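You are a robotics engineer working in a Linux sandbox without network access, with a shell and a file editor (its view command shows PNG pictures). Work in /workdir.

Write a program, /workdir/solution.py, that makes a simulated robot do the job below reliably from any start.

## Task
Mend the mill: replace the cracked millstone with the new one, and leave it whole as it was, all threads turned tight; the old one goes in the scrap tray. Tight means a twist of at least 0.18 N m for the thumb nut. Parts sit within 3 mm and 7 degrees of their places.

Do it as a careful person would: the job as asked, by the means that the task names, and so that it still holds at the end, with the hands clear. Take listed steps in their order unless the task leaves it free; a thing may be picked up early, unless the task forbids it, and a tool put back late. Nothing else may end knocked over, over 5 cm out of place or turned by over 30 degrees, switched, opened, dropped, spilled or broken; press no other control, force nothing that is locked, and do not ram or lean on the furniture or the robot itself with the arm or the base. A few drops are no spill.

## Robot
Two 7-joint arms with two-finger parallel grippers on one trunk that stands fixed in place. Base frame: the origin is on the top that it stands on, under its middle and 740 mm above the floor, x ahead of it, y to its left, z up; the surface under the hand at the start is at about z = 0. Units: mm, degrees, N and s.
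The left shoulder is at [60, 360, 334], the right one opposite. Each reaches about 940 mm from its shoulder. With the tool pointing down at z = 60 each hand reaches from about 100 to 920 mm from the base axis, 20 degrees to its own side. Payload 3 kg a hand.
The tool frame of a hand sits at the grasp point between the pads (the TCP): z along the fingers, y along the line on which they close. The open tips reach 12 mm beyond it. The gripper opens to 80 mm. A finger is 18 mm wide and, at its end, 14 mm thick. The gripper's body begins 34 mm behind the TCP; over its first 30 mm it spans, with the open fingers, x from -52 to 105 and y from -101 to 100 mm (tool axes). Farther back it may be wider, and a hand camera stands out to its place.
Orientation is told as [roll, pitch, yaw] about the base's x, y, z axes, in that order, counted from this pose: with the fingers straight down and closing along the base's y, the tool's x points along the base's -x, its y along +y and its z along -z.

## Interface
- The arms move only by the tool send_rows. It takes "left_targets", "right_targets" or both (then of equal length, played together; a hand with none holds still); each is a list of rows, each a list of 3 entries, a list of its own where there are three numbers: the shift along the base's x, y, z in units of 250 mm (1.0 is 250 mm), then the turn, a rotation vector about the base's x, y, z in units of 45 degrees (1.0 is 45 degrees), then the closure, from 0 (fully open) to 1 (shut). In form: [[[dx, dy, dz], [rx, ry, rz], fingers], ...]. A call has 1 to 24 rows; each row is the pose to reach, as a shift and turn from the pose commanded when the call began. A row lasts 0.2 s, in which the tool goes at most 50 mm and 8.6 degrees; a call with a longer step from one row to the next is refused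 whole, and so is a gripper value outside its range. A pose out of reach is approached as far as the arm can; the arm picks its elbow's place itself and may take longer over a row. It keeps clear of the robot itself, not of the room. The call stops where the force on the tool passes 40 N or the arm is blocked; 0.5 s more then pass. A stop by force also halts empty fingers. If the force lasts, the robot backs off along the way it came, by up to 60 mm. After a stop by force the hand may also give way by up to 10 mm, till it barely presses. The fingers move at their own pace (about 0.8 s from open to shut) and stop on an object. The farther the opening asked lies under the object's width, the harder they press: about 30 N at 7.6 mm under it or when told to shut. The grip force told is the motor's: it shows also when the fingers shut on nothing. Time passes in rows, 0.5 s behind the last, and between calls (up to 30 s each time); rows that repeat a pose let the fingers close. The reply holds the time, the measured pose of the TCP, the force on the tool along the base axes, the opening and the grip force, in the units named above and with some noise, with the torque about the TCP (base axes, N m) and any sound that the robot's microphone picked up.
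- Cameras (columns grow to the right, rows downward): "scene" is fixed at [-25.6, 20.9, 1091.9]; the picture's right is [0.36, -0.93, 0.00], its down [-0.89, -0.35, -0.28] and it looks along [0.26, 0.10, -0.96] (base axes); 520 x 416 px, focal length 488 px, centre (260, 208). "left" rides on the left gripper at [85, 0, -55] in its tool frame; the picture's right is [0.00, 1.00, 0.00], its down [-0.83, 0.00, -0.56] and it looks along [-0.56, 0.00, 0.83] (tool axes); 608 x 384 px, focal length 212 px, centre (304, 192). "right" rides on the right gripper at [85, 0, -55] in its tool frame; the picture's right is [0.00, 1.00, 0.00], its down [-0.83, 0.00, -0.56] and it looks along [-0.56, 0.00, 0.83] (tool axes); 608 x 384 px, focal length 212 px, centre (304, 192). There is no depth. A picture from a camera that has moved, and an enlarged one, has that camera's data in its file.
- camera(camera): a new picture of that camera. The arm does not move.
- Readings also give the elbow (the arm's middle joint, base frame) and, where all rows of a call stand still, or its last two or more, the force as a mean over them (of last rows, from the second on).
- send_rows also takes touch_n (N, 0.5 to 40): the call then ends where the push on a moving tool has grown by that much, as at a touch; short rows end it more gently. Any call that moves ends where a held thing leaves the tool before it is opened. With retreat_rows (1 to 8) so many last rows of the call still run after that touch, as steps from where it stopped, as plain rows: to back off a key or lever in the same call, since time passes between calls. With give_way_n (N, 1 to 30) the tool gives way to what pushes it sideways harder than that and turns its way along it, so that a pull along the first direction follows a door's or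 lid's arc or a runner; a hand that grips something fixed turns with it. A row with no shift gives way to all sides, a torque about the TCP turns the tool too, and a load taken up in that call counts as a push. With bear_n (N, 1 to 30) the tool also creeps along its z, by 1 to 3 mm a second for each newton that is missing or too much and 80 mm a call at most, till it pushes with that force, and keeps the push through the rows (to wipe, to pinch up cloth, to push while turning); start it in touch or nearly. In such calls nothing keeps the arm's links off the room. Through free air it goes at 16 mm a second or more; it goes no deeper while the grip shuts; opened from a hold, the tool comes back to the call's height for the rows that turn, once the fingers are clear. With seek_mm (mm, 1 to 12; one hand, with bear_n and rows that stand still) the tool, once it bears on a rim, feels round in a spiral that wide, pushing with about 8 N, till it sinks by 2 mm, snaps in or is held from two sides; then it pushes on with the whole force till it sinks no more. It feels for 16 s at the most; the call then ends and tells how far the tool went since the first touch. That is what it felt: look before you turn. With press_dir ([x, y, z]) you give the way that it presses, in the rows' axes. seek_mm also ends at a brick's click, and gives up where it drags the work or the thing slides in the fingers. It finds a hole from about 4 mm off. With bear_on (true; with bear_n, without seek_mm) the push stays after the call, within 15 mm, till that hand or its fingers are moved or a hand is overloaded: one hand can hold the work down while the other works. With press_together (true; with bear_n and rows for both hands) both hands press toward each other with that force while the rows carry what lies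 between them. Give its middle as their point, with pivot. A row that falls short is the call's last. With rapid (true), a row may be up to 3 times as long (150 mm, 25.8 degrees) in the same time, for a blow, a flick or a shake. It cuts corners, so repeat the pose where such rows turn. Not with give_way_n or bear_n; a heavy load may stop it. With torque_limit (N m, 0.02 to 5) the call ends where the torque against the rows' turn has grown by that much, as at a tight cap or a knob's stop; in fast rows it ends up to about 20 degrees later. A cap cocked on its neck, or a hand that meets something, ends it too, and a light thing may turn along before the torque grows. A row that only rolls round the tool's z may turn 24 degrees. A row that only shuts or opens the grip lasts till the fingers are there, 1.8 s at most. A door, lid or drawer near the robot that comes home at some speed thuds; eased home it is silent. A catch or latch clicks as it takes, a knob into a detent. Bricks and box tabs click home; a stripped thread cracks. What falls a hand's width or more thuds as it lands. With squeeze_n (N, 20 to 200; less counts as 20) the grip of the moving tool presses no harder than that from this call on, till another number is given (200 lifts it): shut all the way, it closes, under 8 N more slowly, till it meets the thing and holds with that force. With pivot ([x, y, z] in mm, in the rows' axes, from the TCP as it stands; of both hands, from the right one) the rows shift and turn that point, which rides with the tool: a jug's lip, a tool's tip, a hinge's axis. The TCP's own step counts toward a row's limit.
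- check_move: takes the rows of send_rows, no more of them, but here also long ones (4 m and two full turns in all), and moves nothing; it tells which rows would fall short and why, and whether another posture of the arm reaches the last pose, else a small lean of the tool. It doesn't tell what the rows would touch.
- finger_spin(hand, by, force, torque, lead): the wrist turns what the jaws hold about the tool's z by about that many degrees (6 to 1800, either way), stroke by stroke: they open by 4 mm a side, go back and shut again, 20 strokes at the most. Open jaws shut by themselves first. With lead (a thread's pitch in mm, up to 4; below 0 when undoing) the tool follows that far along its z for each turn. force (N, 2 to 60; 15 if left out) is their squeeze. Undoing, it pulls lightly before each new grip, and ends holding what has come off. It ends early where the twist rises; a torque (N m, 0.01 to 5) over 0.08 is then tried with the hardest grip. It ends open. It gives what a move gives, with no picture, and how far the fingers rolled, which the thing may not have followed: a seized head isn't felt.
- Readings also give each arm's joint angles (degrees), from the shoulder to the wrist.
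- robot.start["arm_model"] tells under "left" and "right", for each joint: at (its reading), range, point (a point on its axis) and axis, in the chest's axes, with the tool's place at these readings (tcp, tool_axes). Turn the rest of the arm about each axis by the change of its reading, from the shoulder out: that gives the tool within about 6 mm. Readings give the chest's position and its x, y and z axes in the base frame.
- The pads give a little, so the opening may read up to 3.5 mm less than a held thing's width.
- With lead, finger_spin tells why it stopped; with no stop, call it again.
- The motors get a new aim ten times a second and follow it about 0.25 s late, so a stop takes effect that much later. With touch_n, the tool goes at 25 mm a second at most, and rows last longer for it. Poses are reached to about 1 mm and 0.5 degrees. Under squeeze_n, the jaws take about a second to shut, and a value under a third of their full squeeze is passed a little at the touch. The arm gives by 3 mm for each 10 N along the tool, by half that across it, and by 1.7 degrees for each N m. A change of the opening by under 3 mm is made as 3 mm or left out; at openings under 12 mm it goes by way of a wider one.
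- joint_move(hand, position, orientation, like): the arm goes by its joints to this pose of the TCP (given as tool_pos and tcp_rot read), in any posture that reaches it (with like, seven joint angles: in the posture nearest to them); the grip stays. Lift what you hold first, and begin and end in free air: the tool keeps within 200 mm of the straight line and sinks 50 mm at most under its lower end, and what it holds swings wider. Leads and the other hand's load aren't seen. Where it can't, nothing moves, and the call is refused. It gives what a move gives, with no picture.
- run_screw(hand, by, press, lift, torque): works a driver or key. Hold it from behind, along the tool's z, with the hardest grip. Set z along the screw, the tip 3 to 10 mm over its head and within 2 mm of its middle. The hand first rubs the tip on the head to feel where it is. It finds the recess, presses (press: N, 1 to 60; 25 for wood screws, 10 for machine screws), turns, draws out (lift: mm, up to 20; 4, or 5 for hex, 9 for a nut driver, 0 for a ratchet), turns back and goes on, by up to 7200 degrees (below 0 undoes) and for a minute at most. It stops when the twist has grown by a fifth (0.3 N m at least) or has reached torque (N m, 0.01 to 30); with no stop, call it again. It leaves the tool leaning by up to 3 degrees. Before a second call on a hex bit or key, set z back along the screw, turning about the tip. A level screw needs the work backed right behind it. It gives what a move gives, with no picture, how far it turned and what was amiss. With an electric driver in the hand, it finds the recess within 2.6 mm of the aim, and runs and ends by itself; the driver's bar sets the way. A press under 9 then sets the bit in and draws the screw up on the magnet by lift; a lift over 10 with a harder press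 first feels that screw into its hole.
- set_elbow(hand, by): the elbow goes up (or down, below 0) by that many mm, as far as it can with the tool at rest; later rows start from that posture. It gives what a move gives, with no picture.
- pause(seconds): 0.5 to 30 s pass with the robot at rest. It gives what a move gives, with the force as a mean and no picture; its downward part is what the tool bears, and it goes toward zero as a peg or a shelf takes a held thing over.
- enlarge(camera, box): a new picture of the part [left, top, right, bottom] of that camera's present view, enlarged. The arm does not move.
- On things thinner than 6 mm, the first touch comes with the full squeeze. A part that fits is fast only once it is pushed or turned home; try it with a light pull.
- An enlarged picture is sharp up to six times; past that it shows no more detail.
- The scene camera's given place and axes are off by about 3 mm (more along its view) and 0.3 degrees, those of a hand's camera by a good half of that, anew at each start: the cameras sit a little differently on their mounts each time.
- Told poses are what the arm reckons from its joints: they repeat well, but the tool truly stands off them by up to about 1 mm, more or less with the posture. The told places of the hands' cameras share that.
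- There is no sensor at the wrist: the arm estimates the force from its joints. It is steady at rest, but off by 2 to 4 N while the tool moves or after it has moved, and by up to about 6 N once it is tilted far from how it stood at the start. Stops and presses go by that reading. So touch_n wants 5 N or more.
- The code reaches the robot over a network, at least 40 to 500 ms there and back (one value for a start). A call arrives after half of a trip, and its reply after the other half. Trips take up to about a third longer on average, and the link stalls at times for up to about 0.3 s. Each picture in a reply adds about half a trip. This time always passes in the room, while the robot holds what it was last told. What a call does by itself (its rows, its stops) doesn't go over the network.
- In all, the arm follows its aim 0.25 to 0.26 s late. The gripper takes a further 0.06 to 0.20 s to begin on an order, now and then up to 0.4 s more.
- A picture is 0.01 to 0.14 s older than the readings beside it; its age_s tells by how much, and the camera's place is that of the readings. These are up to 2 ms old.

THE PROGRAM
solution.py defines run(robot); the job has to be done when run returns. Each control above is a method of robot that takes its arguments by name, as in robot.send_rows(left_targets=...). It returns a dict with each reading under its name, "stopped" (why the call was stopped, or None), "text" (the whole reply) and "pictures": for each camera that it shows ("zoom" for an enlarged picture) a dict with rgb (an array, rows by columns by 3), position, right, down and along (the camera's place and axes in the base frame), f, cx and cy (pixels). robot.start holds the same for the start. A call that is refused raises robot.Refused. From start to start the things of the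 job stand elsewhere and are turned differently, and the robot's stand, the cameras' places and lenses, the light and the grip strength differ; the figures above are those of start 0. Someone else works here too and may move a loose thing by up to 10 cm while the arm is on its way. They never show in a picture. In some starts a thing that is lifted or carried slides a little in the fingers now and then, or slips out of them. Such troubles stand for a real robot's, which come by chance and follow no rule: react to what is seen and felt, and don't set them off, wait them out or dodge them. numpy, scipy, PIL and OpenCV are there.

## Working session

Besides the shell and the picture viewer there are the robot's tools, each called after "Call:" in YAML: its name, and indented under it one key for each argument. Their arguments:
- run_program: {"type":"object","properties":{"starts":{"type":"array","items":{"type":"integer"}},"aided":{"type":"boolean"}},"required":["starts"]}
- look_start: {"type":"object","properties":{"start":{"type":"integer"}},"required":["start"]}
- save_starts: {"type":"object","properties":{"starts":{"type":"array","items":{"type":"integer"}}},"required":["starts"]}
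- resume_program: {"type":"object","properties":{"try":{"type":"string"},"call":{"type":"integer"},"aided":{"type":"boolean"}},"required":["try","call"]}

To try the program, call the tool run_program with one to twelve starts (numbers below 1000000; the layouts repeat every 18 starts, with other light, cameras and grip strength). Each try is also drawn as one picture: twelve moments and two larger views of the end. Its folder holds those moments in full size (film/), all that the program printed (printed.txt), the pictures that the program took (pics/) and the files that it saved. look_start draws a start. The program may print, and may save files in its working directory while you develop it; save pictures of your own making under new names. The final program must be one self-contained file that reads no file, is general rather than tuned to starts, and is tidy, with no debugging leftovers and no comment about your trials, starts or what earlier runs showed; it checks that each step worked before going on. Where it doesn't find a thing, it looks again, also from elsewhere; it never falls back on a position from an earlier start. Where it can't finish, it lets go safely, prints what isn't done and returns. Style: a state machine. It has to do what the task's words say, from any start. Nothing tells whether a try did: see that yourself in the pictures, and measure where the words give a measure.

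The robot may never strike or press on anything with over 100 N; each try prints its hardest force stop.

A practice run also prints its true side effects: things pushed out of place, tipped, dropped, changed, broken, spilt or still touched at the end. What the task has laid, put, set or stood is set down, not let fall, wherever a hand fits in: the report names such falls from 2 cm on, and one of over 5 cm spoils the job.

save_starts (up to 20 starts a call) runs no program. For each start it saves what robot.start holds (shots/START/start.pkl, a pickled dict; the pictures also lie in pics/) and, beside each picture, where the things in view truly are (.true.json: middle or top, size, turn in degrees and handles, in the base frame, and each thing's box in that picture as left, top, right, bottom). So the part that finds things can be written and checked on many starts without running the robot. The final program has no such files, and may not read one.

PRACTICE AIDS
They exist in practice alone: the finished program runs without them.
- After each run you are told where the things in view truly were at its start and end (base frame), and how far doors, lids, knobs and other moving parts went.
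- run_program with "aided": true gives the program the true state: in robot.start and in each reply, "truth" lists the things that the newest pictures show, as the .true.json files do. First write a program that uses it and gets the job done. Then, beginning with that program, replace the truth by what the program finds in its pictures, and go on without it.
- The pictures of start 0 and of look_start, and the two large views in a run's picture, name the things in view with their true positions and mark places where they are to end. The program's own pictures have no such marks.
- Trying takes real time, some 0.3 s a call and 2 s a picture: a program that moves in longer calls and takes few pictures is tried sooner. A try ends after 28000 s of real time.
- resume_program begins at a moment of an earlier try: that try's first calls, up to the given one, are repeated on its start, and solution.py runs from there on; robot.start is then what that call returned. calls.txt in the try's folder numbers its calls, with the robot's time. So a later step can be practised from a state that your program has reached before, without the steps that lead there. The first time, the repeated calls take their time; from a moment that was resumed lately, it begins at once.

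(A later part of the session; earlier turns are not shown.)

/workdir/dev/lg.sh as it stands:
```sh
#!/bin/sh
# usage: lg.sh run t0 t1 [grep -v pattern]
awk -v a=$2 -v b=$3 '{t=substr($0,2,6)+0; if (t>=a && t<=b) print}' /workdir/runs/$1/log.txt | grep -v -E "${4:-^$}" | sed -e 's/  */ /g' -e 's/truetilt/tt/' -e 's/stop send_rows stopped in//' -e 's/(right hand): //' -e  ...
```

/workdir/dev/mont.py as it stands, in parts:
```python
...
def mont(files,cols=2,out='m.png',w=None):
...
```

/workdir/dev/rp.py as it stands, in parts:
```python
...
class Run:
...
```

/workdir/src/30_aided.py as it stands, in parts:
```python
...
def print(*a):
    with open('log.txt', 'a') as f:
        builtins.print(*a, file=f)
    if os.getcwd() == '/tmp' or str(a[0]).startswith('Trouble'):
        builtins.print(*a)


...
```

Call:
run_program:
  starts: [144,145,146,147,148,149,151,153,155,156,158,161]
  aided: true

```text
start 144: the program ran to its end; ended at 688 s after 399 calls; force stops 0; side effects: none; picture: runs/031_start144/film.png
truly, at the start (base frame, mm): new millstone middle [283.0, 387.0, 8.0], turned 24.0 degrees; runner stone middle [360.0, 100.0, 107.0], turned -90.0 degrees; mill crank middle [360.0, 61.0, 142.0], turned -90.0 degrees; thumb nut middle [360.0, 100.0, 145.0], turned -90.0 degrees; cracked millstone middle [360.0, 100.0, 72.0], turned -90.0 degrees; scrap tray top [243.0, -90.0, 4.0], turned -70.0 degrees; leaflet middle [600.0, 467.0, 133.0], turned -86.0 degrees
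truly, at the end (base frame, mm): new millstone middle [360.0, 100.0, 72.0], turned 0.0 degrees; runner stone middle [360.0, 100.0, 106.0], turned -91.0 degrees; mill crank middle [360.0, 62.0, 142.0], turned -91.0 degrees; thumb nut middle [360.0, 100.0, 145.0], turned -118.0 degrees; cracked millstone middle [240.0, -93.0, 12.0], turned -23.0 degrees; scrap tray top [243.0, -92.0, 4.0], turned -70.0 degrees; scrap tray middle [243.0, -92.0, 15.0], turned -70.0 degrees; poppy seed mill middle [348.0, 100.0, 75.0], turned -90.0 degrees
drop cracked millstone [363.  99. 166.]; drop crank [318. 101. 183.]; done True t=687 pics 102 gap 474 ['122:set_aside:the thumb nut slipped out ', '191:lift:the cracked millstone slipped o', '240:fit:the new millstone slipped out of', '316:fit:the crank slipped out of the fin', '413:set_aside:the crank slipped out of t']

start 145: the program ran to its end; ended at 501 s after 300 calls; force stops 0; side effects: none; picture: runs/031_start145/film.png
truly, at the start (base frame, mm): new millstone middle [275.0, 295.0, 8.0], turned -44.0 degrees; runner stone middle [260.0, 150.0, 107.0], turned -90.0 degrees; mill crank middle [260.0, 111.0, 142.0], turned -90.0 degrees; thumb nut middle [260.0, 150.0, 145.0], turned -90.0 degrees; cracked millstone middle [260.0, 150.0, 72.0], turned -90.0 degrees; scrap tray top [259.0, -119.0, 4.0], turned -90.0 degrees; leaflet middle [547.0, 327.0, 133.0], turned -91.0 degrees
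truly, at the end (base frame, mm): new millstone middle [260.0, 150.0, 72.0], turned 0.0 degrees; runner stone middle [260.0, 150.0, 106.0], turned -90.0 degrees; mill crank middle [260.0, 111.0, 142.0], turned -91.0 degrees; thumb nut middle [260.0, 150.0, 145.0], turned -99.0 degrees; cracked millstone middle [257.0, -122.0, 12.0], turned -131.0 degrees; scrap tray top [259.0, -119.0, 4.0], turned -90.0 degrees; scrap tray middle [259.0, -119.0, 15.0], turned -90.0 degrees
drop thumb nut [373.  22. 100.]; drop crank [453. -68.  43.]; done True t=500 pics 68 gap 358 ['126:set_aside:the thumb nut slipped out ', '318:lift:the crank slipped out of the fi']

start 146: the program ran to its end; ended at 537 s after 277 calls; force stops 0; side effects: none; picture: runs/031_start146/film.png
truly, at the start (base frame, mm): new millstone middle [349.0, 362.0, 8.0], turned -109.0 degrees; runner stone middle [310.0, 150.0, 107.0], turned -90.0 degrees; mill crank middle [310.0, 111.0, 142.0], turned -90.0 degrees; thumb nut middle [310.0, 150.0, 145.0], turned -90.0 degrees; cracked millstone middle [310.0, 150.0, 72.0], turned -90.0 degrees; scrap tray top [156.0, -96.0, 4.0], turned -104.0 degrees; leaflet middle [576.0, 378.0, 133.0], turned -79.0 degrees; poppy seed mill middle [298.0, 150.0, 75.0], turned -90.0 degrees
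truly, at the end (base frame, mm): new millstone middle [310.0, 150.0, 72.0], turned -92.0 degrees; runner stone middle [310.0, 150.0, 106.0], turned 179.0 degrees; mill crank middle [309.0, 111.0, 142.0], turned -92.0 degrees; thumb nut middle [310.0, 150.0, 145.0], turned -129.0 degrees; cracked millstone middle [155.0, -96.0, 12.0], turned 163.0 degrees; scrap tray top [156.0, -96.0, 4.0], turned -104.0 degrees; scrap tray middle [156.0, -96.0, 15.0], turned -104.0 degrees; poppy seed mill middle [298.0, 150.0, 75.0], turned -91.0 degrees
drop crank [395.   4.  99.]; drop runner stone [299.  38. 240.]; drop crank [372.  45. 150.]; done True t=536 pics 56 gap 420 ['161:set_aside:the crank slipped out of t', '197:set_aside:the runner stone slipped o', '328:fit:the crank slipped out of the fin']

start 147: the program ran to its end; ended at 506 s after 272 calls; force stops 0; side effects: none; picture: runs/031_start147/film.png
truly, at the start (base frame, mm): new millstone middle [436.0, 79.0, 8.0], turned -119.0 degrees; runner stone middle [325.0, 99.0, 107.0], turned -135.0 degrees; mill crank middle [298.0, 71.0, 142.0], turned -135.0 degrees; thumb nut middle [325.0, 99.0, 145.0], turned -135.0 degrees; cracked millstone middle [325.0, 99.0, 72.0], turned -135.0 degrees; scrap tray top [251.0, -70.0, 4.0], turned -147.0 degrees; leaflet middle [672.0, 251.0, 133.0], turned -122.0 degrees
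truly, at the end (base frame, mm): new millstone middle [325.0, 99.0, 72.0], turned 134.0 degrees; runner stone middle [325.0, 99.0, 107.0], turned 135.0 degrees; mill crank middle [227.0, 49.0, 14.0], turned 150.0 degrees; thumb nut middle [125.0, 98.0, 11.0], turned -85.0 degrees; cracked millstone middle [253.0, -77.0, 12.0], turned -73.0 degrees; scrap tray top [251.0, -70.0, 4.0], turned -147.0 degrees; poppy seed mill middle [317.0, 108.0, 75.0], turned -135.0 degrees; scrap tray middle [251.0, -70.0, 15.0], turned -147.0 degrees
drop new millstone [448.  24.  82.]; drop runner stone [307. 269. 167.]; drop crank [286. 126. 180.]; Not done: the crank is not on the mill; the thumb nut is not on the mill; the nut is not tight.  Last trouble: the right hand did not get through: it fell short.
done False t=506 pics 55 gap 218 ['232:set_aside:the new millstone slipped ', '325:fit:the runner stone slipped out of ', '383:fit:the crank slipped out of the fin', '449:approach:the fingers cannot get at t', '482:recover:the right hand did not get t', '484:recover:the right hand did not get t']

start 148: the program ran to its end; ended at 1064 s after 456 calls; force stops 0; side effects: none; picture: runs/031_start148/film.png
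truly, at the start (base frame, mm): new millstone middle [289.0, 137.0, 8.0], turned -145.0 degrees; runner stone middle [360.0, 0.0, 107.0], turned -90.0 degrees; mill crank middle [360.0, -39.0, 142.0], turned -90.0 degrees; thumb nut middle [360.0, 0.0, 145.0], turned -90.0 degrees; cracked millstone middle [360.0, 0.0, 72.0], turned -90.0 degrees; scrap tray top [437.0, -177.0, 4.0], turned -108.0 degrees; leaflet middle [492.0, 354.0, 133.0], turned -78.0 degrees
truly, at the end (base frame, mm): new millstone middle [360.0, 0.0, 72.0], turned 180.0 degrees; runner stone middle [360.0, 0.0, 106.0], turned 179.0 degrees; mill crank middle [359.0, -39.0, 142.0], turned -92.0 degrees; thumb nut middle [360.0, 0.0, 145.0], turned -81.0 degrees; cracked millstone middle [435.0, -177.0, 12.0], turned 153.0 degrees; scrap tray top [437.0, -177.0, 4.0], turned -108.0 degrees; scrap tray middle [437.0, -177.0, 15.0], turned -108.0 degrees; poppy seed mill middle [348.0, 0.0, 75.0], turned -90.0 degrees
drop runner stone [390.   6. 240.]; drop new millstone [315.  94. 174.]; done True t=1063 pics 162 gap 413 ['172:set_aside:the runner stone slipped o', '565:fit:the new millstone slipped out of', '763:approach:the fingers met something o']

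start 149: the program ran to its end; ended at 461 s after 223 calls; force stops 0; side effects: none; picture: runs/031_start149/film.png
truly, at the start (base frame, mm): new millstone middle [291.0, 219.0, 8.0], turned -81.0 degrees; runner stone middle [360.0, 0.0, 107.0], turned -90.0 degrees; mill crank middle [360.0, -39.0, 142.0], turned -90.0 degrees; thumb nut middle [360.0, 0.0, 145.0], turned -90.0 degrees; cracked millstone middle [360.0, 0.0, 72.0], turned -90.0 degrees; scrap tray top [374.0, -234.0, 4.0], turned -72.0 degrees; leaflet middle [570.0, 282.0, 133.0], turned -93.0 degrees; scrap tray middle [374.0, -234.0, 15.0], turned -72.0 degrees; poppy seed mill middle [348.0, 0.0, 75.0], turned -90.0 degrees
truly, at the end (base frame, mm): new millstone middle [360.0, 0.0, 72.0], turned -91.0 degrees; runner stone middle [185.0, 274.0, 27.0], turned -60.0 degrees; mill crank middle [463.0, -189.0, 15.0], turned 83.0 degrees; thumb nut middle [497.0, -100.0, 11.0], turned -43.0 degrees; cracked millstone middle [372.0, -235.0, 12.0], turned -88.0 degrees; scrap tray top [373.0, -235.0, 4.0], turned -73.0 degrees; poppy seed mill middle [348.0, 0.0, 75.0], turned -90.0 degrees; leaflet middle [570.0, 282.0, 133.0], turned -93.0 degrees
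drop crank [395. -38. 176.]; drop runner stone [332.   6. 240.]; Not done: the runner stone is not on the mill; the crank is not on the mill; the thumb nut is not on the mill; the nut is not tight.  Last trouble: the right hand did not get through: it fell short.
done False t=461 pics 54 gap 459 ['156:set_aside:the crank slipped out of t', '187:set_aside:the runner stone slipped o', '434:approach:the right hand did not get ', '436:recover:the right hand did not get t', '438:recover:the right hand did not get t', '439:recover:the right hand did not get t']

start 151: the program ran to its end; ended at 709 s after 352 calls; force stops 0; side effects: none; picture: runs/031_start151/film.png
truly, at the start (base frame, mm): new millstone middle [381.0, 185.0, 8.0], turned -22.0 degrees; runner stone middle [310.0, 50.0, 107.0], turned -90.0 degrees; mill crank middle [310.0, 11.0, 142.0], turned -90.0 degrees; thumb nut middle [310.0, 50.0, 145.0], turned -90.0 degrees; cracked millstone middle [310.0, 50.0, 72.0], turned -90.0 degrees; leaflet middle [574.0, 289.0, 133.0], turned -93.0 degrees; scrap tray middle [268.0, -128.0, 15.0], turned -116.0 degrees; poppy seed mill middle [298.0, 50.0, 75.0], turned -90.0 degrees
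truly, at the end (base frame, mm): new millstone middle [310.0, 50.0, 72.0], turned -1.0 degrees; runner stone middle [310.0, 50.0, 106.0], turned -90.0 degrees; mill crank middle [309.0, 11.0, 142.0], turned -92.0 degrees; thumb nut middle [310.0, 50.0, 145.0], turned -107.0 degrees; cracked millstone middle [270.0, -130.0, 12.0], turned -146.0 degrees; scrap tray top [268.0, -128.0, 4.0], turned -116.0 degrees; scrap tray middle [268.0, -128.0, 15.0], turned -116.0 degrees; poppy seed mill middle [298.0, 50.0, 75.0], turned -90.0 degrees
drop crank [218.  91. 164.]; drop runner stone [310.  50. 152.]; drop crank [296.  53. 194.]; done True t=708 pics 85 gap 403 ['142:set_aside:the crank slipped out of t', '168:lift:the runner stone slipped out of', '299:fit:the crank slipped out of the fin']

start 153: the program ran to its end; ended at 456 s after 274 calls; force stops 0; side effects: none; picture: runs/031_start153/film.png
truly, at the start (base frame, mm): new millstone middle [279.0, 247.0, 8.0], turned 121.0 degrees; runner stone middle [360.0, 0.0, 107.0], turned -90.0 degrees; mill crank middle [360.0, -39.0, 142.0], turned -90.0 degrees; thumb nut middle [360.0, 0.0, 145.0], turned -90.0 degrees; cracked millstone middle [360.0, 0.0, 72.0], turned -90.0 degrees; scrap tray top [359.0, -335.0, 4.0], turned -118.0 degrees; leaflet middle [547.0, 363.0, 133.0], turned -108.0 degrees; scrap tray middle [359.0, -335.0, 15.0], turned -118.0 degrees; poppy seed mill middle [348.0, 0.0, 75.0], turned -90.0 degrees
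truly, at the end (base frame, mm): new millstone middle [360.0, 0.0, 72.0], turned 90.0 degrees; runner stone middle [360.0, 0.0, 106.0], turned -89.0 degrees; mill crank middle [360.0, -38.0, 142.0], turned -90.0 degrees; thumb nut middle [360.0, 0.0, 145.0], turned -104.0 degrees; cracked millstone middle [357.0, -335.0, 12.0], turned 92.0 degrees; scrap tray top [359.0, -335.0, 4.0], turned -118.0 degrees; scrap tray middle [359.0, -335.0, 15.0], turned -118.0 degrees; poppy seed mill middle [348.0, 0.0, 75.0], turned -90.0 degrees
drop thumb nut [ 474. -125.   83.]; drop cracked millstone [358.   1. 142.]; drop new millstone [289. 223. 136.]; done True t=455 pics 55 gap 480 ['127:set_aside:the thumb nut slipped out ', '194:lift:the cracked millstone slipped o', '243:fit:the new millstone slipped out of']

start 155: the program ran to its end; ended at 556 s after 281 calls; force stops 0; side effects: none; picture: runs/031_start155/film.png
truly, at the start (base frame, mm): new millstone middle [184.0, 103.0, 8.0], turned -18.0 degrees; runner stone middle [219.0, -7.0, 107.0], turned -135.0 degrees; mill crank middle [192.0, -35.0, 142.0], turned -135.0 degrees; thumb nut middle [219.0, -7.0, 145.0], turned -135.0 degrees; cracked millstone middle [219.0, -7.0, 72.0], turned -135.0 degrees; scrap tray top [118.0, -210.0, 4.0], turned -108.0 degrees; leaflet middle [605.0, 151.0, 133.0], turned -136.0 degrees; scrap tray middle [118.0, -210.0, 15.0], turned -108.0 degrees
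truly, at the end (base frame, mm): new millstone middle [219.0, -7.0, 72.0], turned -135.0 degrees; runner stone middle [219.0, -7.0, 106.0], turned -136.0 degrees; mill crank middle [190.0, -33.0, 142.0], turned -138.0 degrees; thumb nut middle [219.0, -7.0, 145.0], turned -149.0 degrees; cracked millstone middle [125.0, -189.0, 12.0], turned -143.0 degrees; scrap tray top [118.0, -209.0, 4.0], turned -108.0 degrees; scrap tray middle [118.0, -209.0, 15.0], turned -108.0 degrees; poppy seed mill middle [211.0, 2.0, 75.0], turned -135.0 degrees
drop crank [307. 143. 176.]; drop runner stone [326. -54. 240.]; done True t=555 pics 59 gap 221 ['159:set_aside:the crank slipped out of t', '191:set_aside:the runner stone slipped o']

start 156: the program ran to its end; ended at 540 s after 238 calls; force stops 0; side effects: none; picture: runs/031_start156/film.png
truly, at the start (base frame, mm): new millstone middle [206.0, 210.0, 8.0], turned -46.0 degrees; runner stone middle [310.0, 50.0, 107.0], turned -90.0 degrees; mill crank middle [310.0, 11.0, 142.0], turned -90.0 degrees; thumb nut middle [310.0, 50.0, 145.0], turned -90.0 degrees; cracked millstone middle [310.0, 50.0, 72.0], turned -90.0 degrees; scrap tray top [361.0, -248.0, 4.0], turned -99.0 degrees; leaflet middle [560.0, 278.0, 133.0], turned -102.0 degrees; scrap tray middle [361.0, -248.0, 15.0], turned -99.0 degrees
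truly, at the end (base frame, mm): new millstone middle [310.0, 50.0, 72.0], turned -1.0 degrees; runner stone middle [310.0, 50.0, 107.0], turned -90.0 degrees; mill crank middle [268.0, 243.0, 9.0], turned 11.0 degrees; thumb nut middle [488.0, -48.0, 15.0], turned -119.0 degrees; cracked millstone middle [359.0, -249.0, 12.0], turned 169.0 degrees; scrap tray top [361.0, -248.0, 4.0], turned -99.0 degrees; scrap tray middle [361.0, -248.0, 15.0], turned -99.0 degrees
drop thumb nut [340.  28. 190.]; drop new millstone [208. 210. 160.]; Not done: the crank is not on the mill; the thumb nut is not on the mill; the nut is not tight.  Last trouble: the crank is nowhere to be seen.
done False t=540 pics 64 gap 470 ['123:set_aside:the thumb nut slipped out ', '153:lift:the crank slipped out of the fi', '225:fit:the new millstone slipped out of']

start 158: the program ran to its end; ended at 600 s after 316 calls; force stops 0; side effects: none; picture: runs/031_start158/film.png
truly, at the start (base frame, mm): new millstone middle [303.0, 411.0, 8.0], turned -108.0 degrees; runner stone middle [260.0, 150.0, 107.0], turned -90.0 degrees; mill crank middle [260.0, 111.0, 142.0], turned -90.0 degrees; thumb nut middle [260.0, 150.0, 145.0], turned -90.0 degrees; cracked millstone middle [260.0, 150.0, 72.0], turned -90.0 degrees; leaflet middle [501.0, 503.0, 133.0], turned -90.0 degrees
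truly, at the end (base frame, mm): new millstone middle [260.0, 150.0, 72.0], turned -92.0 degrees; runner stone middle [260.0, 150.0, 106.0], turned -91.0 degrees; mill crank middle [259.0, 111.0, 142.0], turned -92.0 degrees; thumb nut middle [260.0, 150.0, 145.0], turned -75.0 degrees; cracked millstone middle [265.0, -27.0, 12.0], turned -31.0 degrees; scrap tray top [258.0, -25.0, 4.0], turned -109.0 degrees; scrap tray middle [258.0, -25.0, 15.0], turned -109.0 degrees; poppy seed mill middle [248.0, 150.0, 75.0], turned -91.0 degrees
drop thumb nut [413. -21.  36.]; drop crank [346. 112. 162.]; drop new millstone [261. 149. 189.]; done True t=599 pics 68 gap 336 ['132:set_aside:the thumb nut slipped out ', '163:set_aside:the crank slipped out of t', '255:fit:the new millstone slipped out of']

start 161: the program ran to its end; ended at 492 s after 283 calls; force stops 0; side effects: none; picture: runs/031_start161/film.png
truly, at the start (base frame, mm): new millstone middle [259.0, 240.0, 8.0], turned 120.0 degrees; runner stone middle [360.0, 100.0, 107.0], turned -90.0 degrees; mill crank middle [360.0, 61.0, 142.0], turned -90.0 degrees; thumb nut middle [360.0, 100.0, 145.0], turned -90.0 degrees; cracked millstone middle [360.0, 100.0, 72.0], turned -90.0 degrees; scrap tray top [259.0, -133.0, 4.0], turned -104.0 degrees; leaflet middle [509.0, 436.0, 133.0], turned -82.0 degrees; poppy seed mill middle [348.0, 100.0, 75.0], turned -90.0 degrees
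truly, at the end (base frame, mm): new millstone middle [259.0, 240.0, 8.0], turned 120.0 degrees; runner stone middle [447.0, -51.0, 49.0], turned -92.0 degrees; mill crank middle [534.0, -4.0, 22.0], turned -63.0 degrees; thumb nut middle [445.0, -47.0, 11.0], turned -107.0 degrees; cracked millstone middle [522.0, -170.0, 33.0], turned 87.0 degrees; scrap tray top [481.0, -158.0, 4.0], turned -43.0 degrees; scrap tray middle [481.0, -158.0, 15.0], turned -43.0 degrees; poppy seed mill middle [348.0, 100.0, 75.0], turned -90.0 degrees
drop runner stone [448. -52. 240.]; drop cracked millstone [ 302. -121.  123.]; Not done: the new millstone is not on the mill; the runner stone is not on the mill; the crank is not on the mill; the thumb nut is not on the mill; the nut is not tight; the cracked millstone is not in the tray.  Last trouble: the fingers met something on the way to the cracked millstone.
done False t=492 pics 64 gap 435 ['166:set_aside:the runner stone slipped o', '262:scrap:the cracked millstone slipped ', '292:lift:the cracked millstone slipped o', '370:approach:the fingers met something o', '382:approach:the fingers met something o', '388:approach:the fingers met something o']
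```

```bash
cd /workdir/dev; ./lg.sh 031_start149 186 445 'sweep|identify' | cut -c1-190 | head -70
```

```text
[ 187.1 c102 p 19] TROUBLE the runner slipped out of the fingers
[ 187.1 c102 p 19] RECOVER runner fitting
[ 189.5 c104 p 19] SEARCH runner 
[ 192.5 c106 p 19] travel of 175 () cost -3 [336.3 47 250 83.5 34 0 ] NoneType
[ 192.5 c113 p 26] hunt runner 0.41 [187.3 274.2 0 0 0 29 ] ERR [ 2.3 0.2 -0.5] yaw -1.0 tt 0
[ 240.1 c115 p 26] travel of 183 () cost -3 [366.9 39.6 250 80.2 34 0 ] NoneType
[ 240.1 c120 p 31] hunt runner 0.34 [749 90.7 44.6 179.7 140.9 12.1] ERR [ 564 -183.3 44.1] yaw -18.1 tt 0
[ 280.5 c122 p 31] travel of 135 () cost -1 [140.6 34.6 250 51.3 34 0 ] NoneType
[ 280.5 c128 p 37] hunt runner 0.40 [186.5 272.9 0 0 0 13.3] ERR [ 1.5 -1.1 -0.5] yaw -16.7 tt 0
[ 327.7 c130 p 37] travel of 252 () cost 2 [539.3 19 250 155.1 34 0 ] NoneType
[ 327.7 c133 p 40] hunt runner 0.15 [ 339.7 -214.6 34.2 195.5 45.1 -32.7] ERR [ 154.7 -488.6 33.7] yaw 42.8 tt 0
[ 362.2 c141 p 40] travel of 270 () cost 65 [138.4 141.1 250 -4.4 34 0 ] NoneType
[ 362.2 c143 p 42] hunt runner 0.62 [185.7 273.3 0 0 0 27.8] ERR [ 0.7 -0.7 -0.5] yaw -2.2 tt 0
[ 362.2 c143 p 42] APPROACH cracked 
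[ 373.8 c145 p 42] travel of 36 (7,) cost 48 [362.9 0.2 80.5 0 45 0 ] Grip
[ 373.8 c146 p 43] check cracked 0.70 [359.6 -0.3 62.7 -90 0 -0.6] ERR [-0.4 -0.3 -1.3] yaw -0.6 tt 0
[ 377.4 c148 p 43] LIFT cracked fitting
[ 382.0 c151 p 44] in_fingers cracked 0.68 [ 2.8 0 16.5 -90.9 45 58 ] -> [ 3.2 0.1 18.2 -90 45.1 58 ] ERR [ 0.2 0 -1.7] yaw -0.1 tt 0
[ 382.0 c151 p 44] SCRAP cracked fitting
[ 386.6 c153 p 44] travel of 960 () cost 40 [ 370.3 -234.8 29.8 2.4 30.1 0 ] Grip
[ 386.6 c154 p 45] check scrap tray 0.67 [ 373.2 -235 0 107] ERR [ 0.2] yaw 0.0 tt 0
[ 391.4 c157 p 45]  row 7 touch [ 372 -235.3 27.1] 57.0
[ 394.5 c161 p 46] check cracked 0.59 [ 372.6 -235 1.9 -87.6 0 -0.1] ERR [ 0.6 0 -2.1] yaw 0.4 tt 0
[ 394.5 c161 p 46] APPROACH new fitting
[ 400.1 c164 p 46] travel of 68 (7,) cost 41 [292.8 221.2 16.5 0 45 0 ] Grip
[ 400.1 c165 p 47] check new 0.55 [291.1 218.7 0 10 0 0.6] ERR [ 0.1 -0.3 0 ] yaw 1.6 tt 0
[ 400.1 c166 p 48] check new 0.56 [291.1 218.7 0 10.6 0 -0.1] ERR [ 0.1 -0.3 0 ] yaw 1.5 tt 0
[ 403.6 c169 p 49] check new 0.52 [290.7 219 0 10.5 0 3.8] ERR [-0.3] yaw 5.3 tt 0
[ 403.6 c169 p 49] LIFT new fitting
[ 408.5 c173 p 50] in_fingers new 0.43 [ 2.8 0 16.5 10.5 45 58 ] -> [ 2.2 0.2 18.5 10 44.5 58 ] ERR [-0.3 0 -1.7] yaw -0.1 tt 1
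[ 408.5 c173 p 50] FIT new fitting
[ 412.9 c176 p 50] travel of 4 () cost 25 [362.3 -0.2 82.5 -10.9 44.5 0 ] Grip
[ 412.9 c177 p 51] in_fingers new 0.38 [ 2.2 0 18.5 10 44.5 58 ] -> [ 2.4 0.3 18.3 9.8 44.5 58 ] ERR [ 0.5 0.4 -1.9] yaw -0.5 tt 1
[ 421.0 c180 p 51]  row 13 touch[362.1 -0.3 80.7] 56.4
[ 423.8 c183 p 52] check new 0.54 [359.6 -0.3 62.7 -0.9 0 0.5] ERR [-0.4 -0.3 -1.3] yaw 0.7 tt 0
[ 423.8 c183 p 52] APPROACH runner fitting
[ 423.8 c186 p 52] travel of 7 (7,) None
[ 428.0 c188 p 52] travel of 138 (7,) cost 59 [187.9 274.1 15.5 20 35 0 ] Grip
[ 428.0 c189 p 53] check runner 0.64 [184.9 274.2 0 27.8 0 -3.5] ERR [-0.1 0.2 -0.5] yaw -5.8 tt 0
[ 430.8 c190 p 53] elbow gap 459 [ 311.1 -159.1 277.9] [ 23.9 98.8 84.8 76.7 -62.8 88.9 79.1]
[ 432.8 c192 p 54] check runner 0.52 [184.7 274.4 0 24.2 0 9.5] ERR [-0.3 0.4 -0.5] yaw 3.7 tt 0
[ 434.4 c193 p 54] TROUBLE the right hand did not get through: it fell short
[ 434.4 c193 p 54] RECOVER runner 
[ 436.0 c195 p 54] TROUBLE the right hand did not get through: it fell short
[ 436.0 c195 p 54] RECOVER runner 
[ 437.6 c197 p 54] TROUBLE the right hand did not get through: it fell short
[ 437.6 c197 p 54] RECOVER runner 
[ 439.3 c199 p 54] TROUBLE the right hand did not get through: it fell short
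[ 439.3 c199 p 54] RECOVER runner 
[ 440.9 c201 p 54] TROUBLE the right hand did not get through: it fell short
[ 440.9 c201 p 54] RECOVER runner 
[ 442.5 c203 p 54] TROUBLE the right hand did not get through: it fell short
[ 442.5 c203 p 54] RECOVER runner 
[ 444.7 c205 p 54] TROUBLE the right hand did not get through: it fell short
[ 444.7 c205 p 54] RECOVER runner 
```

```bash
cd /workdir/dev; ./lg.sh 031_start147 382 490 'sweep|identify' | cut -c1-190 | head -50; ls ../runs/031_start147; head -c 1500 ../runs/031_start147/printed.txt
```

```text
[ 383.0 c232 p 51] TROUBLE the crank slipped out of the fingers
[ 383.0 c232 p 51] RECOVER crank fitting
[ 385.4 c234 p 51] SEARCH crank 
[ 388.6 c236 p 51] travel of 211 () cost -3 [320.6 151 250 35 34 0 ] NoneType
[ 388.6 c237 p 52] hunt crank 0.00 None
[ 418.4 c239 p 52] travel of 210 () cost -2 [360.7 119.7 250 29.9 34 0 ] NoneType
[ 418.4 c240 p 53] hunt crank 0.00 None
[ 449.1 c242 p 53] travel of 254 () cost -2 [200.8 279.5 250 20.6 34 0 ] NoneType
[ 449.1 c244 p 55] hunt crank 0.47 [250.2 9.1 11.8 60.6 85.7 85.2] ERR [-10.6 -20.4 19.8] yaw -4.2 tt 86
[ 449.1 c244 p 55] APPROACH crank 
[ 449.1 c244 p 55] travel of 0 (7,) None
[ 449.1 c244 p 55] travel of 0 (7,) None
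[ 449.1 c244 p 55] travel of 103 (7,) None
[ 449.1 c244 p 55] travel of 0 (2,) None
[ 449.1 c244 p 55] travel of 0 (2,) None
[ 449.1 c244 p 55] travel of 103 (2,) None
[ 449.1 c244 p 55] travel of 0 (-1,) None
[ 449.1 c244 p 55] travel of 0 (-1,) None
[ 449.1 c244 p 55] travel of 103 (-1,) None
[ 449.1 c244 p 55] TROUBLE the fingers cannot get at the crank
[ 449.1 c244 p 55] RECOVER crank 
[ 482.4 c246 p 55] TROUBLE the right hand did not get through: it fell short
[ 482.4 c246 p 55] RECOVER crank 
[ 484.2 c248 p 55] TROUBLE the right hand did not get through: it fell short
[ 484.2 c248 p 55] RECOVER crank 
[ 486.0 c250 p 55] TROUBLE the right hand did not get through: it fell short
[ 486.0 c250 p 55] RECOVER crank 
[ 487.8 c252 p 55] TROUBLE the right hand did not get through: it fell short
[ 487.8 c252 p 55] RECOVER crank 
[ 489.7 c254 p 55] TROUBLE the right hand did not get through: it fell short
[ 489.7 c254 p 55] RECOVER crank 
calls.txt
dev.pkl
film
film.png
log.txt
pics
printed.txt
solution.py
drop new millstone [448.  24.  82.]; drop runner stone [307. 269. 167.]; drop crank [286. 126. 180.]; Not done: the crank is not on the mill; the thumb nut is not on the mill; the nut is not tight.  Last trouble: the right hand did not get through: it fell short.
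done False t=506 pics 55 gap 218 ['232:set_aside:the new millstone slipped ', '325:fit:the runner stone slipped out of ', '383:fit:the crank slipped out of the fin', '449:approach:the fingers cannot get at t', '482:recover:the right hand did not get t', '484:recover:the right hand did not get t']
```

```bash
cd /workdir/dev; ./lg.sh 031_start156 122 545 'sweep' | cut -c1-170 | grep -v "in_fingers\|row " | head -80; python - <<E
from rp import *
r=Run('031_start147'); q=Run('031_start156')
print(len(q.files))
mont([r.files[p-1] for p in (53,54,55)],3,'/workdir/m.png',w=608)
E
```

```text
[ 123.3 c 68 p 10] TROUBLE the nut slipped out of the fingers
[ 123.3 c 68 p 10] RECOVER nut fitting
[ 125.4 c 70 p 10] SEARCH nut 
[ 129.1 c 72 p 10] travel of 185 () cost 0 [300.4 32.1 250 174.2 34 0 ] NoneType
[ 129.1 c 74 p 12] identify nut 0.41 [477.7 -42.4 14.8 330.7 91.1 0 ] ERR [-10.3 5.6 10.8] yaw -0.3 tt 90
[ 129.1 c 74 p 12] hunt nut 0.41 [477.7 -42.4 14.8 330.7 91.1 0 ] ERR [-10.3 5.6 10.8] yaw -0.3 tt 90
[ 129.1 c 74 p 12] APPROACH crank 
[ 146.8 c 76 p 12] travel of 5 (7,) cost 4 [309.5 50 134.5 90] Grip
[ 146.8 c 77 p 13] check crank 0.43 [309.2 50.3 119.8 -89.8 2.4 0 ] ERR [-0.8 1.3 1.8] yaw 0.2 tt 3
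[ 149.8 c 79 p 13] LIFT crank fitting
[ 153.2 c 81 p 13] TROUBLE the crank slipped out of the fingers
[ 153.2 c 81 p 13] RECOVER crank fitting
[ 155.2 c 83 p 13] SEARCH crank 
[ 158.0 c 85 p 13] travel of 185 () cost -3 [310.5 89.8 250 88.7 34 0 ] NoneType
[ 158.0 c 87 p 15] identify crank 0.59 [179.3 -39 14.9 352.5 163.8 186.8] ERR [-6.8 -0.4 27.9] yaw -166.7 tt 162
[ 158.0 c 87 p 15] hunt crank 0.59 [179.3 -39 14.9 352.5 163.8 186.8] ERR [-6.8 -0.4 27.9] yaw -166.7 tt 162
[ 158.0 c 87 p 15] APPROACH runner 
[ 170.6 c 89 p 15] travel of 4 (7,) cost 0 [309.5 50 134 90] Grip
[ 170.6 c 90 p 16] check runner 0.56 [309.6 49.8 80.2 -90 0 0.4] ERR [-0.4 -0.2 -0.3] yaw -0.5 tt 0
[ 173.8 c 92 p 16] LIFT runner fitting
[ 177.2 c 95 p 17] SET_ASIDE runner fitting
[ 181.8 c 97 p 17] travel of 600 () cost 66 [403.4 -54.4 54.6 118.7 0.2 0 ] Grip
[ 186.2 c102 p 18] check runner 0.67 [403.6 -54.8 0 298.7 0 -0.9] ERR [-0.4 0.2 -0.5] yaw -1.2 tt 0
[ 186.2 c102 p 18] APPROACH cracked fitting
[ 190.1 c105 p 18] travel of 36 (7,) cost 48 [308.1 52.5 80.5 120 45 0 ] Grip
[ 190.1 c106 p 19] check cracked 0.67 [309.4 50.2 62.8 -90] ERR [-0.6 0.2 -1.2] yaw 0.0 tt 0
[ 193.6 c108 p 19] LIFT cracked fitting
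[ 197.8 c111 p 20] SCRAP cracked fitting
[ 202.9 c113 p 20] travel of 960 () cost 46 [ 359.7 -246.9 29.5 21.6 30 0 ] Grip
[ 202.9 c114 p 21] check scrap tray 0.64 [ 361.1 -247.4 0 81.3] ERR [ 0.1 0.6 0 ] yaw 0.3 tt 0
[ 209.8 c120 p 22] check cracked 0.60 [ 358.7 -248.5 2.2 171.7 0 -1.9] ERR [-0.3 0.5 -1.8] yaw 0.8 tt 0
[ 209.8 c121 p 23] check cracked 0.58 [ 358.7 -248.7 2.1 169.8 0 -0.1] ERR [-0.3 0.3 -1.9] yaw 0.7 tt 0
[ 209.8 c121 p 23] APPROACH new fitting
[ 214.5 c123 p 23] travel of 72 (7,) cost 41 [208 211.5 16.5 20 45 0 ] Grip
[ 214.5 c124 p 24] check new 0.67 [205.5 209.8 0 -46.6 0 0.2] ERR [-0.5 -0.2 0 ] yaw -0.4 tt 0
[ 217.5 c127 p 25] check new 0.58 [205.4 210.2 0 -46.4 0 0.6] ERR [-0.6 0.2 0 ] yaw 0.2 tt 0
[ 217.5 c127 p 25] LIFT new fitting
[ 221.3 c130 p 26] FIT new fitting
[ 222.9 c132 p 26] DROP new [207.6 210.4 159.7 20 44.7 0 ]
[ 225.4 c134 p 26] TROUBLE the new slipped out of the fingers
[ 225.4 c134 p 26] RECOVER new fitting
[ 227.7 c136 p 26] SEARCH new 
[ 229.9 c138 p 26] travel of 231 () cost -3 [244.1 220.5 250 15.7 34 0 ] NoneType
[ 229.9 c140 p 28] identify new 0.69 [205.2 209.5 0 0 0 -45.5] ERR [-0.8 -0.5 0 ] yaw 0.5 tt 0
[ 229.9 c140 p 28] hunt new 0.69 [205.2 209.5 0 0 0 -45.5] ERR [-0.8 -0.5 0 ] yaw 0.5 tt 0
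[ 229.9 c140 p 28] APPROACH new 
[ 236.5 c142 p 28] travel of 72 (7,) cost 41 [207.6 210.9 16.5 30 45 0 ] Grip
[ 236.5 c143 p 29] check new 0.65 [205.4 209.6 0 -45.5 0 -0.9] ERR [-0.6 -0.4 0 ] yaw -0.4 tt 0
[ 239.5 c146 p 30] check new 0.55 [205.4 209.6 0 -46.4 0 5.9] ERR [-0.6 -0.4 0 ] yaw 5.5 tt 0
[ 239.5 c146 p 30] LIFT new fitting
[ 243.3 c149 p 31] FIT new fitting
[ 246.4 c151 p 31] travel of 4 () cost 27 [310.2 52.6 82 74.8 44.8 0 ] Grip
[ 257.4 c158 p 33] check new 0.63 [309.1 50.2 62.6 -0.9 0 -0.3] ERR [-0.9 0.2 -1.4] yaw -0.2 tt 0
[ 257.4 c158 p 33] APPROACH runner fitting
[ 260.9 c160 p 33] travel of 6 (7,) cost 2 [403.6 -54.8 54 117.8] Grip
[ 260.9 c161 p 34] check runner 0.02 [391.4 -53 0 297.8 0 33.7] ERR [41.4 53 -0.5] yaw 30.5 tt 0
[ 260.9 c163 p 36] identify runner 0.67 [ 343.7 -111.7 0 0 0 26.5] ERR [-0.3 0.3 -0.5] yaw -4.5 tt 0
[ 260.9 c163 p 36] hunt runner 0.67 [ 343.7 -111.7 0 0 0 26.5] ERR [-0.3 0.3 -0.5] yaw -4.5 tt 0
[ 260.9 c164 p 37] check runner 0.68 [ 343.8 -111.7 0 26.5 0 1.8] ERR [-0.2 0.3 -0.5] yaw -2.7 tt 0
[ 260.9 c164 p 37] APPROACH runner fitting
[ 270.2 c166 p 37] travel of 7 (7,) cost 29 [ 343.8 -111.7 54 118.3] Grip
[ 270.2 c167 p 38] check runner 0.69 [ 343.5 -111.7 0 298.3 0 1.5] ERR [-0.5 0.3 -0.5] yaw -1.2 tt 0
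[ 273.6 c170 p 39] check runner 0.60 [ 343.6 -112.1 0 299.8 0 1.3] ERR [-0.4 -0.1 -0.5] yaw 0.1 tt 0
[ 273.6 c170 p 39] LIFT runner fitting
[ 277.1 c173 p 40] FIT runner fitting
[ 280.6 c175 p 40] travel of 4 () cost 1 [309.5 50 134.4 90 0.2 0 ] Grip
[ 292.7 c180 p 42] text ["right joints allow a turn about the tool's z of: [190.0, -170.0]", 'the right tool went since the first touch: [0.3, -0.4, -13.8]', 'stopped in 
[ 296.4 c184 p 43] check runner 0.56 [309.2 49.5 80.6 270 0 -0.2] ERR [-0.8 -0.5 0.1] yaw -0.2 tt 0
[ 296.4 c184 p 43] APPROACH crank fitting
[ 296.4 c184 p 43] travel of 0 (7,) None
[ 300.4 c186 p 43] travel of 42 (7,) cost 364 [181.9 -39.3 15.5 172.5 5 0 ] Grip
[ 300.4 c187 p 44] check crank 0.57 [180.1 -38.1 17.3 354.3 162.5 187.9] ERR [-6 0.5 30.3] yaw -163.9 tt 162
[ 303.7 c190 p 45] check crank 0.49 [180.3 -37.9 17.5 349.1 162.1 182.7] ERR [-5.8 0.7 30.5] yaw -174.2 tt 162
[ 303.7 c190 p 45] LIFT crank 
[ 307.2 c193 p 46] SET_ASIDE crank 
[ 313.9 c195 p 46] travel of 600 () cost 170 [250.3 241.7 20.8 208.7 50 0 ] Grip
[ 320.2 c201 p 47] check crank 0.15 [ 256.2 238.9 14.9 220.4 -113.4 10.8] ERR [26.5 3.3 27.9] yaw -139.8 tt 161
[ 320.2 c202 p 48] hunt crank 0.00 [ 248.2 240.4 17.2 208.8 -117.3 7.4] ERR [18.5 4.8 30.2] yaw -154.8 tt 161
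[ 320.2 c203 p 49] check crank 0.15 [ 242.3 236.3 15 219.9 -109.6 11.8] ERR [12.6 0.8 28 ] yaw -139.3 tt 161
[ 320.2 c204 p 50] hunt crank 0.00 [ 248.2 240.4 17.2 208.8 -117.3 7.4] ERR [18.5 4.8 30.2] yaw -154.8 tt 161
64
```

```bash
cd /workdir/dev; ./lg.sh 031_start156 320 545 | cut -c1-170 | head -50; python - <<E
from rp import *
r=Run('031_start147'); q=Run('031_start156')
mont([r.files[p-1] for p in (53,54,55)]+[q.files[p-1] for p in (45,46,47,48,51,52)],3,'/workdir/m.png',w=608)
for p in (46,48,51): print([t for t in q.P[p-1]['truth'] if 'crank' in t['name']])
E
```

```text
[ 320.2 c201 p 47] check crank 0.15 [ 256.2 238.9 14.9 220.4 -113.4 10.8] ERR [26.5 3.3 27.9] yaw -139.8 tt 161
[ 320.2 c202 p 48] sweep crank [] [] []
[ 320.2 c202 p 48] sweep crank [0.13, 0.12, 0.09, 0.09, 0.04, 0.04] [311.4 248.5 0 190.3] ERR [81.7 12.9 13 ] yaw 179.3 tt 161
[ 320.2 c202 p 48] sweep crank [0.04, 0.04, 0.03, 0.02, 0.01, 0.0] [339.5 151.7 100.3 43.5 111.7 1.5] ERR [109.8 -83.9 113.3] yaw 34.0 tt 161
[ 320.2 c202 p 48] hunt crank 0.00 [ 248.2 240.4 17.2 208.8 -117.3 7.4] ERR [18.5 4.8 30.2] yaw -154.8 tt 161
[ 320.2 c203 p 49] check crank 0.15 [ 242.3 236.3 15 219.9 -109.6 11.8] ERR [12.6 0.8 28 ] yaw -139.3 tt 161
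[ 320.2 c204 p 50] sweep crank [] [] []
[ 320.2 c204 p 50] sweep crank [0.14, 0.13, 0.11, 0.09, 0.04, 0.04] [311.7 248.6 0 190.5] ERR [82 13.1 13 ] yaw 179.5 tt 161
[ 320.2 c204 p 50] sweep crank [0.05, 0.04, 0.03, 0.01, 0.01, 0.0] [262.2 127 13.5 313.2 63.8 169.6] ERR [ 32.5 -108.5 26.5] yaw 111.8 tt 161
[ 320.2 c204 p 50] hunt crank 0.00 [ 248.2 240.4 17.2 208.8 -117.3 7.4] ERR [18.5 4.8 30.2] yaw -154.8 tt 161
[ 320.2 c204 p 50] SEARCH crank 
[ 332.7 c206 p 50] travel of 252 () cost -2 [218.7 213.3 250 222.6 34 0 ] NoneType
[ 332.7 c207 p 51] sweep crank [0.03, 0.03, 0.02, 0.02, 0.01, 0.01] [306.6 51.5 117.7 294 0.8 0 ] ERR [ 76.9 -184.1 130.7] yaw -77.0 tt 161
[ 332.7 c207 p 51] sweep crank [0.16, 0.07, 0.05, 0.05, 0.03, 0.0] [223.5 232.8 0 12.6] ERR [-6.2 -2.8 13 ] yaw 1.6 tt 161
[ 332.7 c208 p 52] sweep crank [0.15, 0.12, 0.09, 0.08, 0.07, 0.07, 0.07, 0.07, 0.06, 0.06, 0.06, 0.06, 0.05, 0.05, 0.05, 0.04, 0.04, 0.04, 0.04, 0.03] [223.5 232.7 0 11.
[ 332.7 c208 p 52] identify crank 0.15 [223.5 232.7 0 11.6] ERR [-6.3 -2.9 13 ] yaw 0.6 tt 161
[ 332.7 c208 p 52] sweep crank [0.12, 0.06, 0.03, 0.01, 0.0, 0.0] [ 349.5 -138.3 59.7 262.3 40 4.5] ERR [ 119.8 -373.8 72.7] yaw -104.2 tt 161
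[ 332.7 c208 p 52] hunt crank 0.15 [223.5 232.7 0 11.6] ERR [-6.3 -2.9 13 ] yaw 0.6 tt 161
[ 365.2 c210 p 52] travel of 185 () cost -1 [269.5 50.9 250 178.7 34 0 ] NoneType
[ 365.2 c211 p 53] sweep crank [0.03, 0.03, 0.02, 0.02, 0.02, 0.02] [308.4 47.1 132.6 24.1 -0.5 0 ] ERR [ 78.7 -188.5 145.6] yaw 13.1 tt 161
[ 365.2 c211 p 53] sweep crank [0.32, 0.11, 0.1, 0.08, 0.03, 0.01] [225.7 235.9 15.5 289.5 87.5 95.3] ERR [-4 0.3 28.5] yaw 13.8 tt 161
[ 365.2 c212 p 54] sweep crank [0.11, 0.1, 0.09, 0.07, 0.07, 0.07, 0.07, 0.06, 0.05, 0.05, 0.05, 0.05, 0.05, 0.04, 0.04, 0.04, 0.04, 0.04, 0.02, 0.02] [227.4 251 16 278.3
[ 365.2 c212 p 54] identify crank 0.27 [225.7 236 15.1 291.6 80.5 91.8] ERR [-4 0.5 28.1] yaw 12.5 tt 161
[ 365.2 c212 p 54] sweep crank [0.14, 0.13, 0.09, 0.09, 0.06, 0.05] [ 403.3 -193.4 41 352.2 68.9 -92 ] ERR [ 173.6 -428.9 54 ] yaw -110.8 tt 161
[ 365.2 c212 p 54] hunt crank 0.27 [225.7 236 15.1 291.6 80.5 91.8] ERR [-4 0.5 28.1] yaw 12.5 tt 161
[ 406.0 c215 p 54] travel of 270 () cost 85 [109.7 188.4 400 -1 34 0 ] NoneType
[ 406.0 c216 p 55] sweep crank [0.03, 0.02, 0.01, 0.01, 0.01, 0.01] [317.9 44.2 146 72.9 26.8 -2.6] ERR [ 88.2 -191.4 159 ] yaw 59.3 tt 161
[ 406.0 c216 p 55] sweep crank [0.18, 0.12, 0.09, 0.08, 0.07, 0.06] [225.7 232.5 0 11.7] ERR [-4 -3 13.] yaw 0.7 tt 161
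[ 406.0 c217 p 56] sweep crank [0.17, 0.14, 0.1, 0.1, 0.09, 0.09, 0.09, 0.08, 0.08, 0.08, 0.08, 0.07, 0.06, 0.05, 0.05, 0.05, 0.04, 0.03, 0.03, 0.03] [225.6 232.7 0 11.5]
[ 406.0 c217 p 56] identify crank 0.17 [225.6 232.7 0 11.5] ERR [-4.1 -2.9 13 ] yaw 0.5 tt 161
[ 406.0 c217 p 56] sweep crank [0.1, 0.08, 0.08, 0.07, 0.07, 0.03] [ 39.9 -29.1 99.9 88.1 118.9 1.5] ERR [-189.9 -264.7 112.9] yaw 78.6 tt 161
[ 406.0 c217 p 56] hunt crank 0.17 [225.6 232.7 0 11.5] ERR [-4.1 -2.9 13 ] yaw 0.5 tt 161
[ 441.6 c219 p 56] travel of 156 () cost -3 [114.9 47.7 250 -2.1 34 0 ] NoneType
[ 441.6 c220 p 57] sweep crank [0.03, 0.03, 0.01, 0.01] [300.7 68.4 146.9 172.1 21.2 1.9] ERR [ 71 -167.1 159.9] yaw 163.0 tt 161
[ 441.6 c220 p 57] sweep crank [0.08, 0.05, 0.03, 0.03, 0.03, 0.03] [239.3 288.4 13.5 140.9 86.2 -91.5] ERR [ 9.6 52.8 26.5] yaw 38.5 tt 161
[ 441.6 c220 p 57] sweep crank [0.1, 0.06, 0.05, 0.01, 0.01, 0.0] [ 72.5 -38.8 14 178.5 89.8 -90.8] ERR [-157.3 -274.4 27 ] yaw 76.7 tt 161
[ 441.6 c220 p 57] hunt crank 0.00 None
[ 462.5 c222 p 57] elbow gap 485 [ 245 -151.9 505 ] [ 33.7 49.8 58.8 77.2 -41.9 110.2 0.6]
[ 465.5 c223 p 57] elbow gap 470 [ 259.9 -141 471 ] [ 34.1 56.4 56.8 71.3 -81.2 78.3 -81.8]
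[ 465.5 c223 p 57] travel of 270 () cost 36 [432.3 328 250 179.1 34 0 ] NoneType
[ 465.5 c224 p 58] sweep crank [0.04, 0.02, 0.02, 0.01, 0.01, 0.01] [300.8 42.5 117.9 8.1 32.8 -11.3] ERR [ 71.1 -193.1 130.9] yaw -14.3 tt 161
[ 465.5 c224 p 58] sweep crank [0.25, 0.19, 0.08, 0.06, 0.05, 0.04] [236.3 227.6 13.4 101.8 95.6 -90.8] ERR [ 6.6 -7.9 26.4] yaw -0.0 tt 161
[ 465.5 c225 p 59] sweep crank [0.18, 0.16, 0.13, 0.11, 0.1, 0.1, 0.09, 0.07, 0.07, 0.07, 0.06, 0.05, 0.05, 0.05, 0.05, 0.05, 0.05, 0.05, 0.03, 0.02] [236.5 227.2 14.5 10
[ 465.5 c225 p 59] identify crank 0.18 [236.5 227.2 14.5 103 99.7 -89.2] ERR [ 6.8 -8.4 27.5] yaw 2.9 tt 161
[ 465.5 c226 p 60] sweep crank [0.21, 0.15, 0.14, 0.13, 0.09, 0.08, 0.07, 0.07, 0.07, 0.07, 0.07, 0.06, 0.05, 0.05, 0.05, 0.05, 0.05, 0.05, 0.03, 0.03] [245.9 228.3 13.6 
[ 465.5 c226 p 60] identify crank 0.21 [245.9 228.3 13.6 99.2 101.5 -89.5] ERR [16.1 -7.2 26.6] yaw -1.3 tt 161
[ 465.5 c226 p 60] sweep crank [0.06, 0.06, 0.05, 0.05, 0.04, 0.04] [465.1 298.3 13.3 348 89.3 90.5] ERR [235.3 62.8 26.3] yaw 67.5 tt 161
[ 465.5 c226 p 60] hunt crank 0.21 [245.9 228.3 13.6 99.2 101.5 -89.5] ERR [16.1 -7.2 26.6] yaw -1.3 tt 161
[ 490.7 c228 p 60] travel of 249 () cost -2 [495.6 42.7 250 190.8 34 0 ] NoneType
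[ 490.7 c229 p 61] sweep crank [0.04, 0.04, 0.01, 0.0] [320.1 37 143.7 351.6 20.6 3.1] ERR [ 90.4 -198.5 156.7] yaw -16.4 tt 161
[{'name': 'mill crank', 'centre': [224.0, -48.0, 75.0], 'size': [108.0, 30.0, 44.0], 'yaw': -13.0, 'tilt': 161, 'foot_top_z': [36.0, 114.0]}]
[{'name': 'mill crank', 'centre': [268.0, 243.0, 9.0], 'size': [108.0, 30.0, 44.0], 'yaw': 11.0, 'tilt': 161, 'foot_top_z': [-29.0, 48.0]}]
[{'name': 'mill crank', 'centre': [268.0, 243.0, 9.0], 'size': [108.0, 30.0, 44.0], 'yaw': 11.0, 'tilt': 161, 'foot_top_z': [-29.0, 48.0]}]
```

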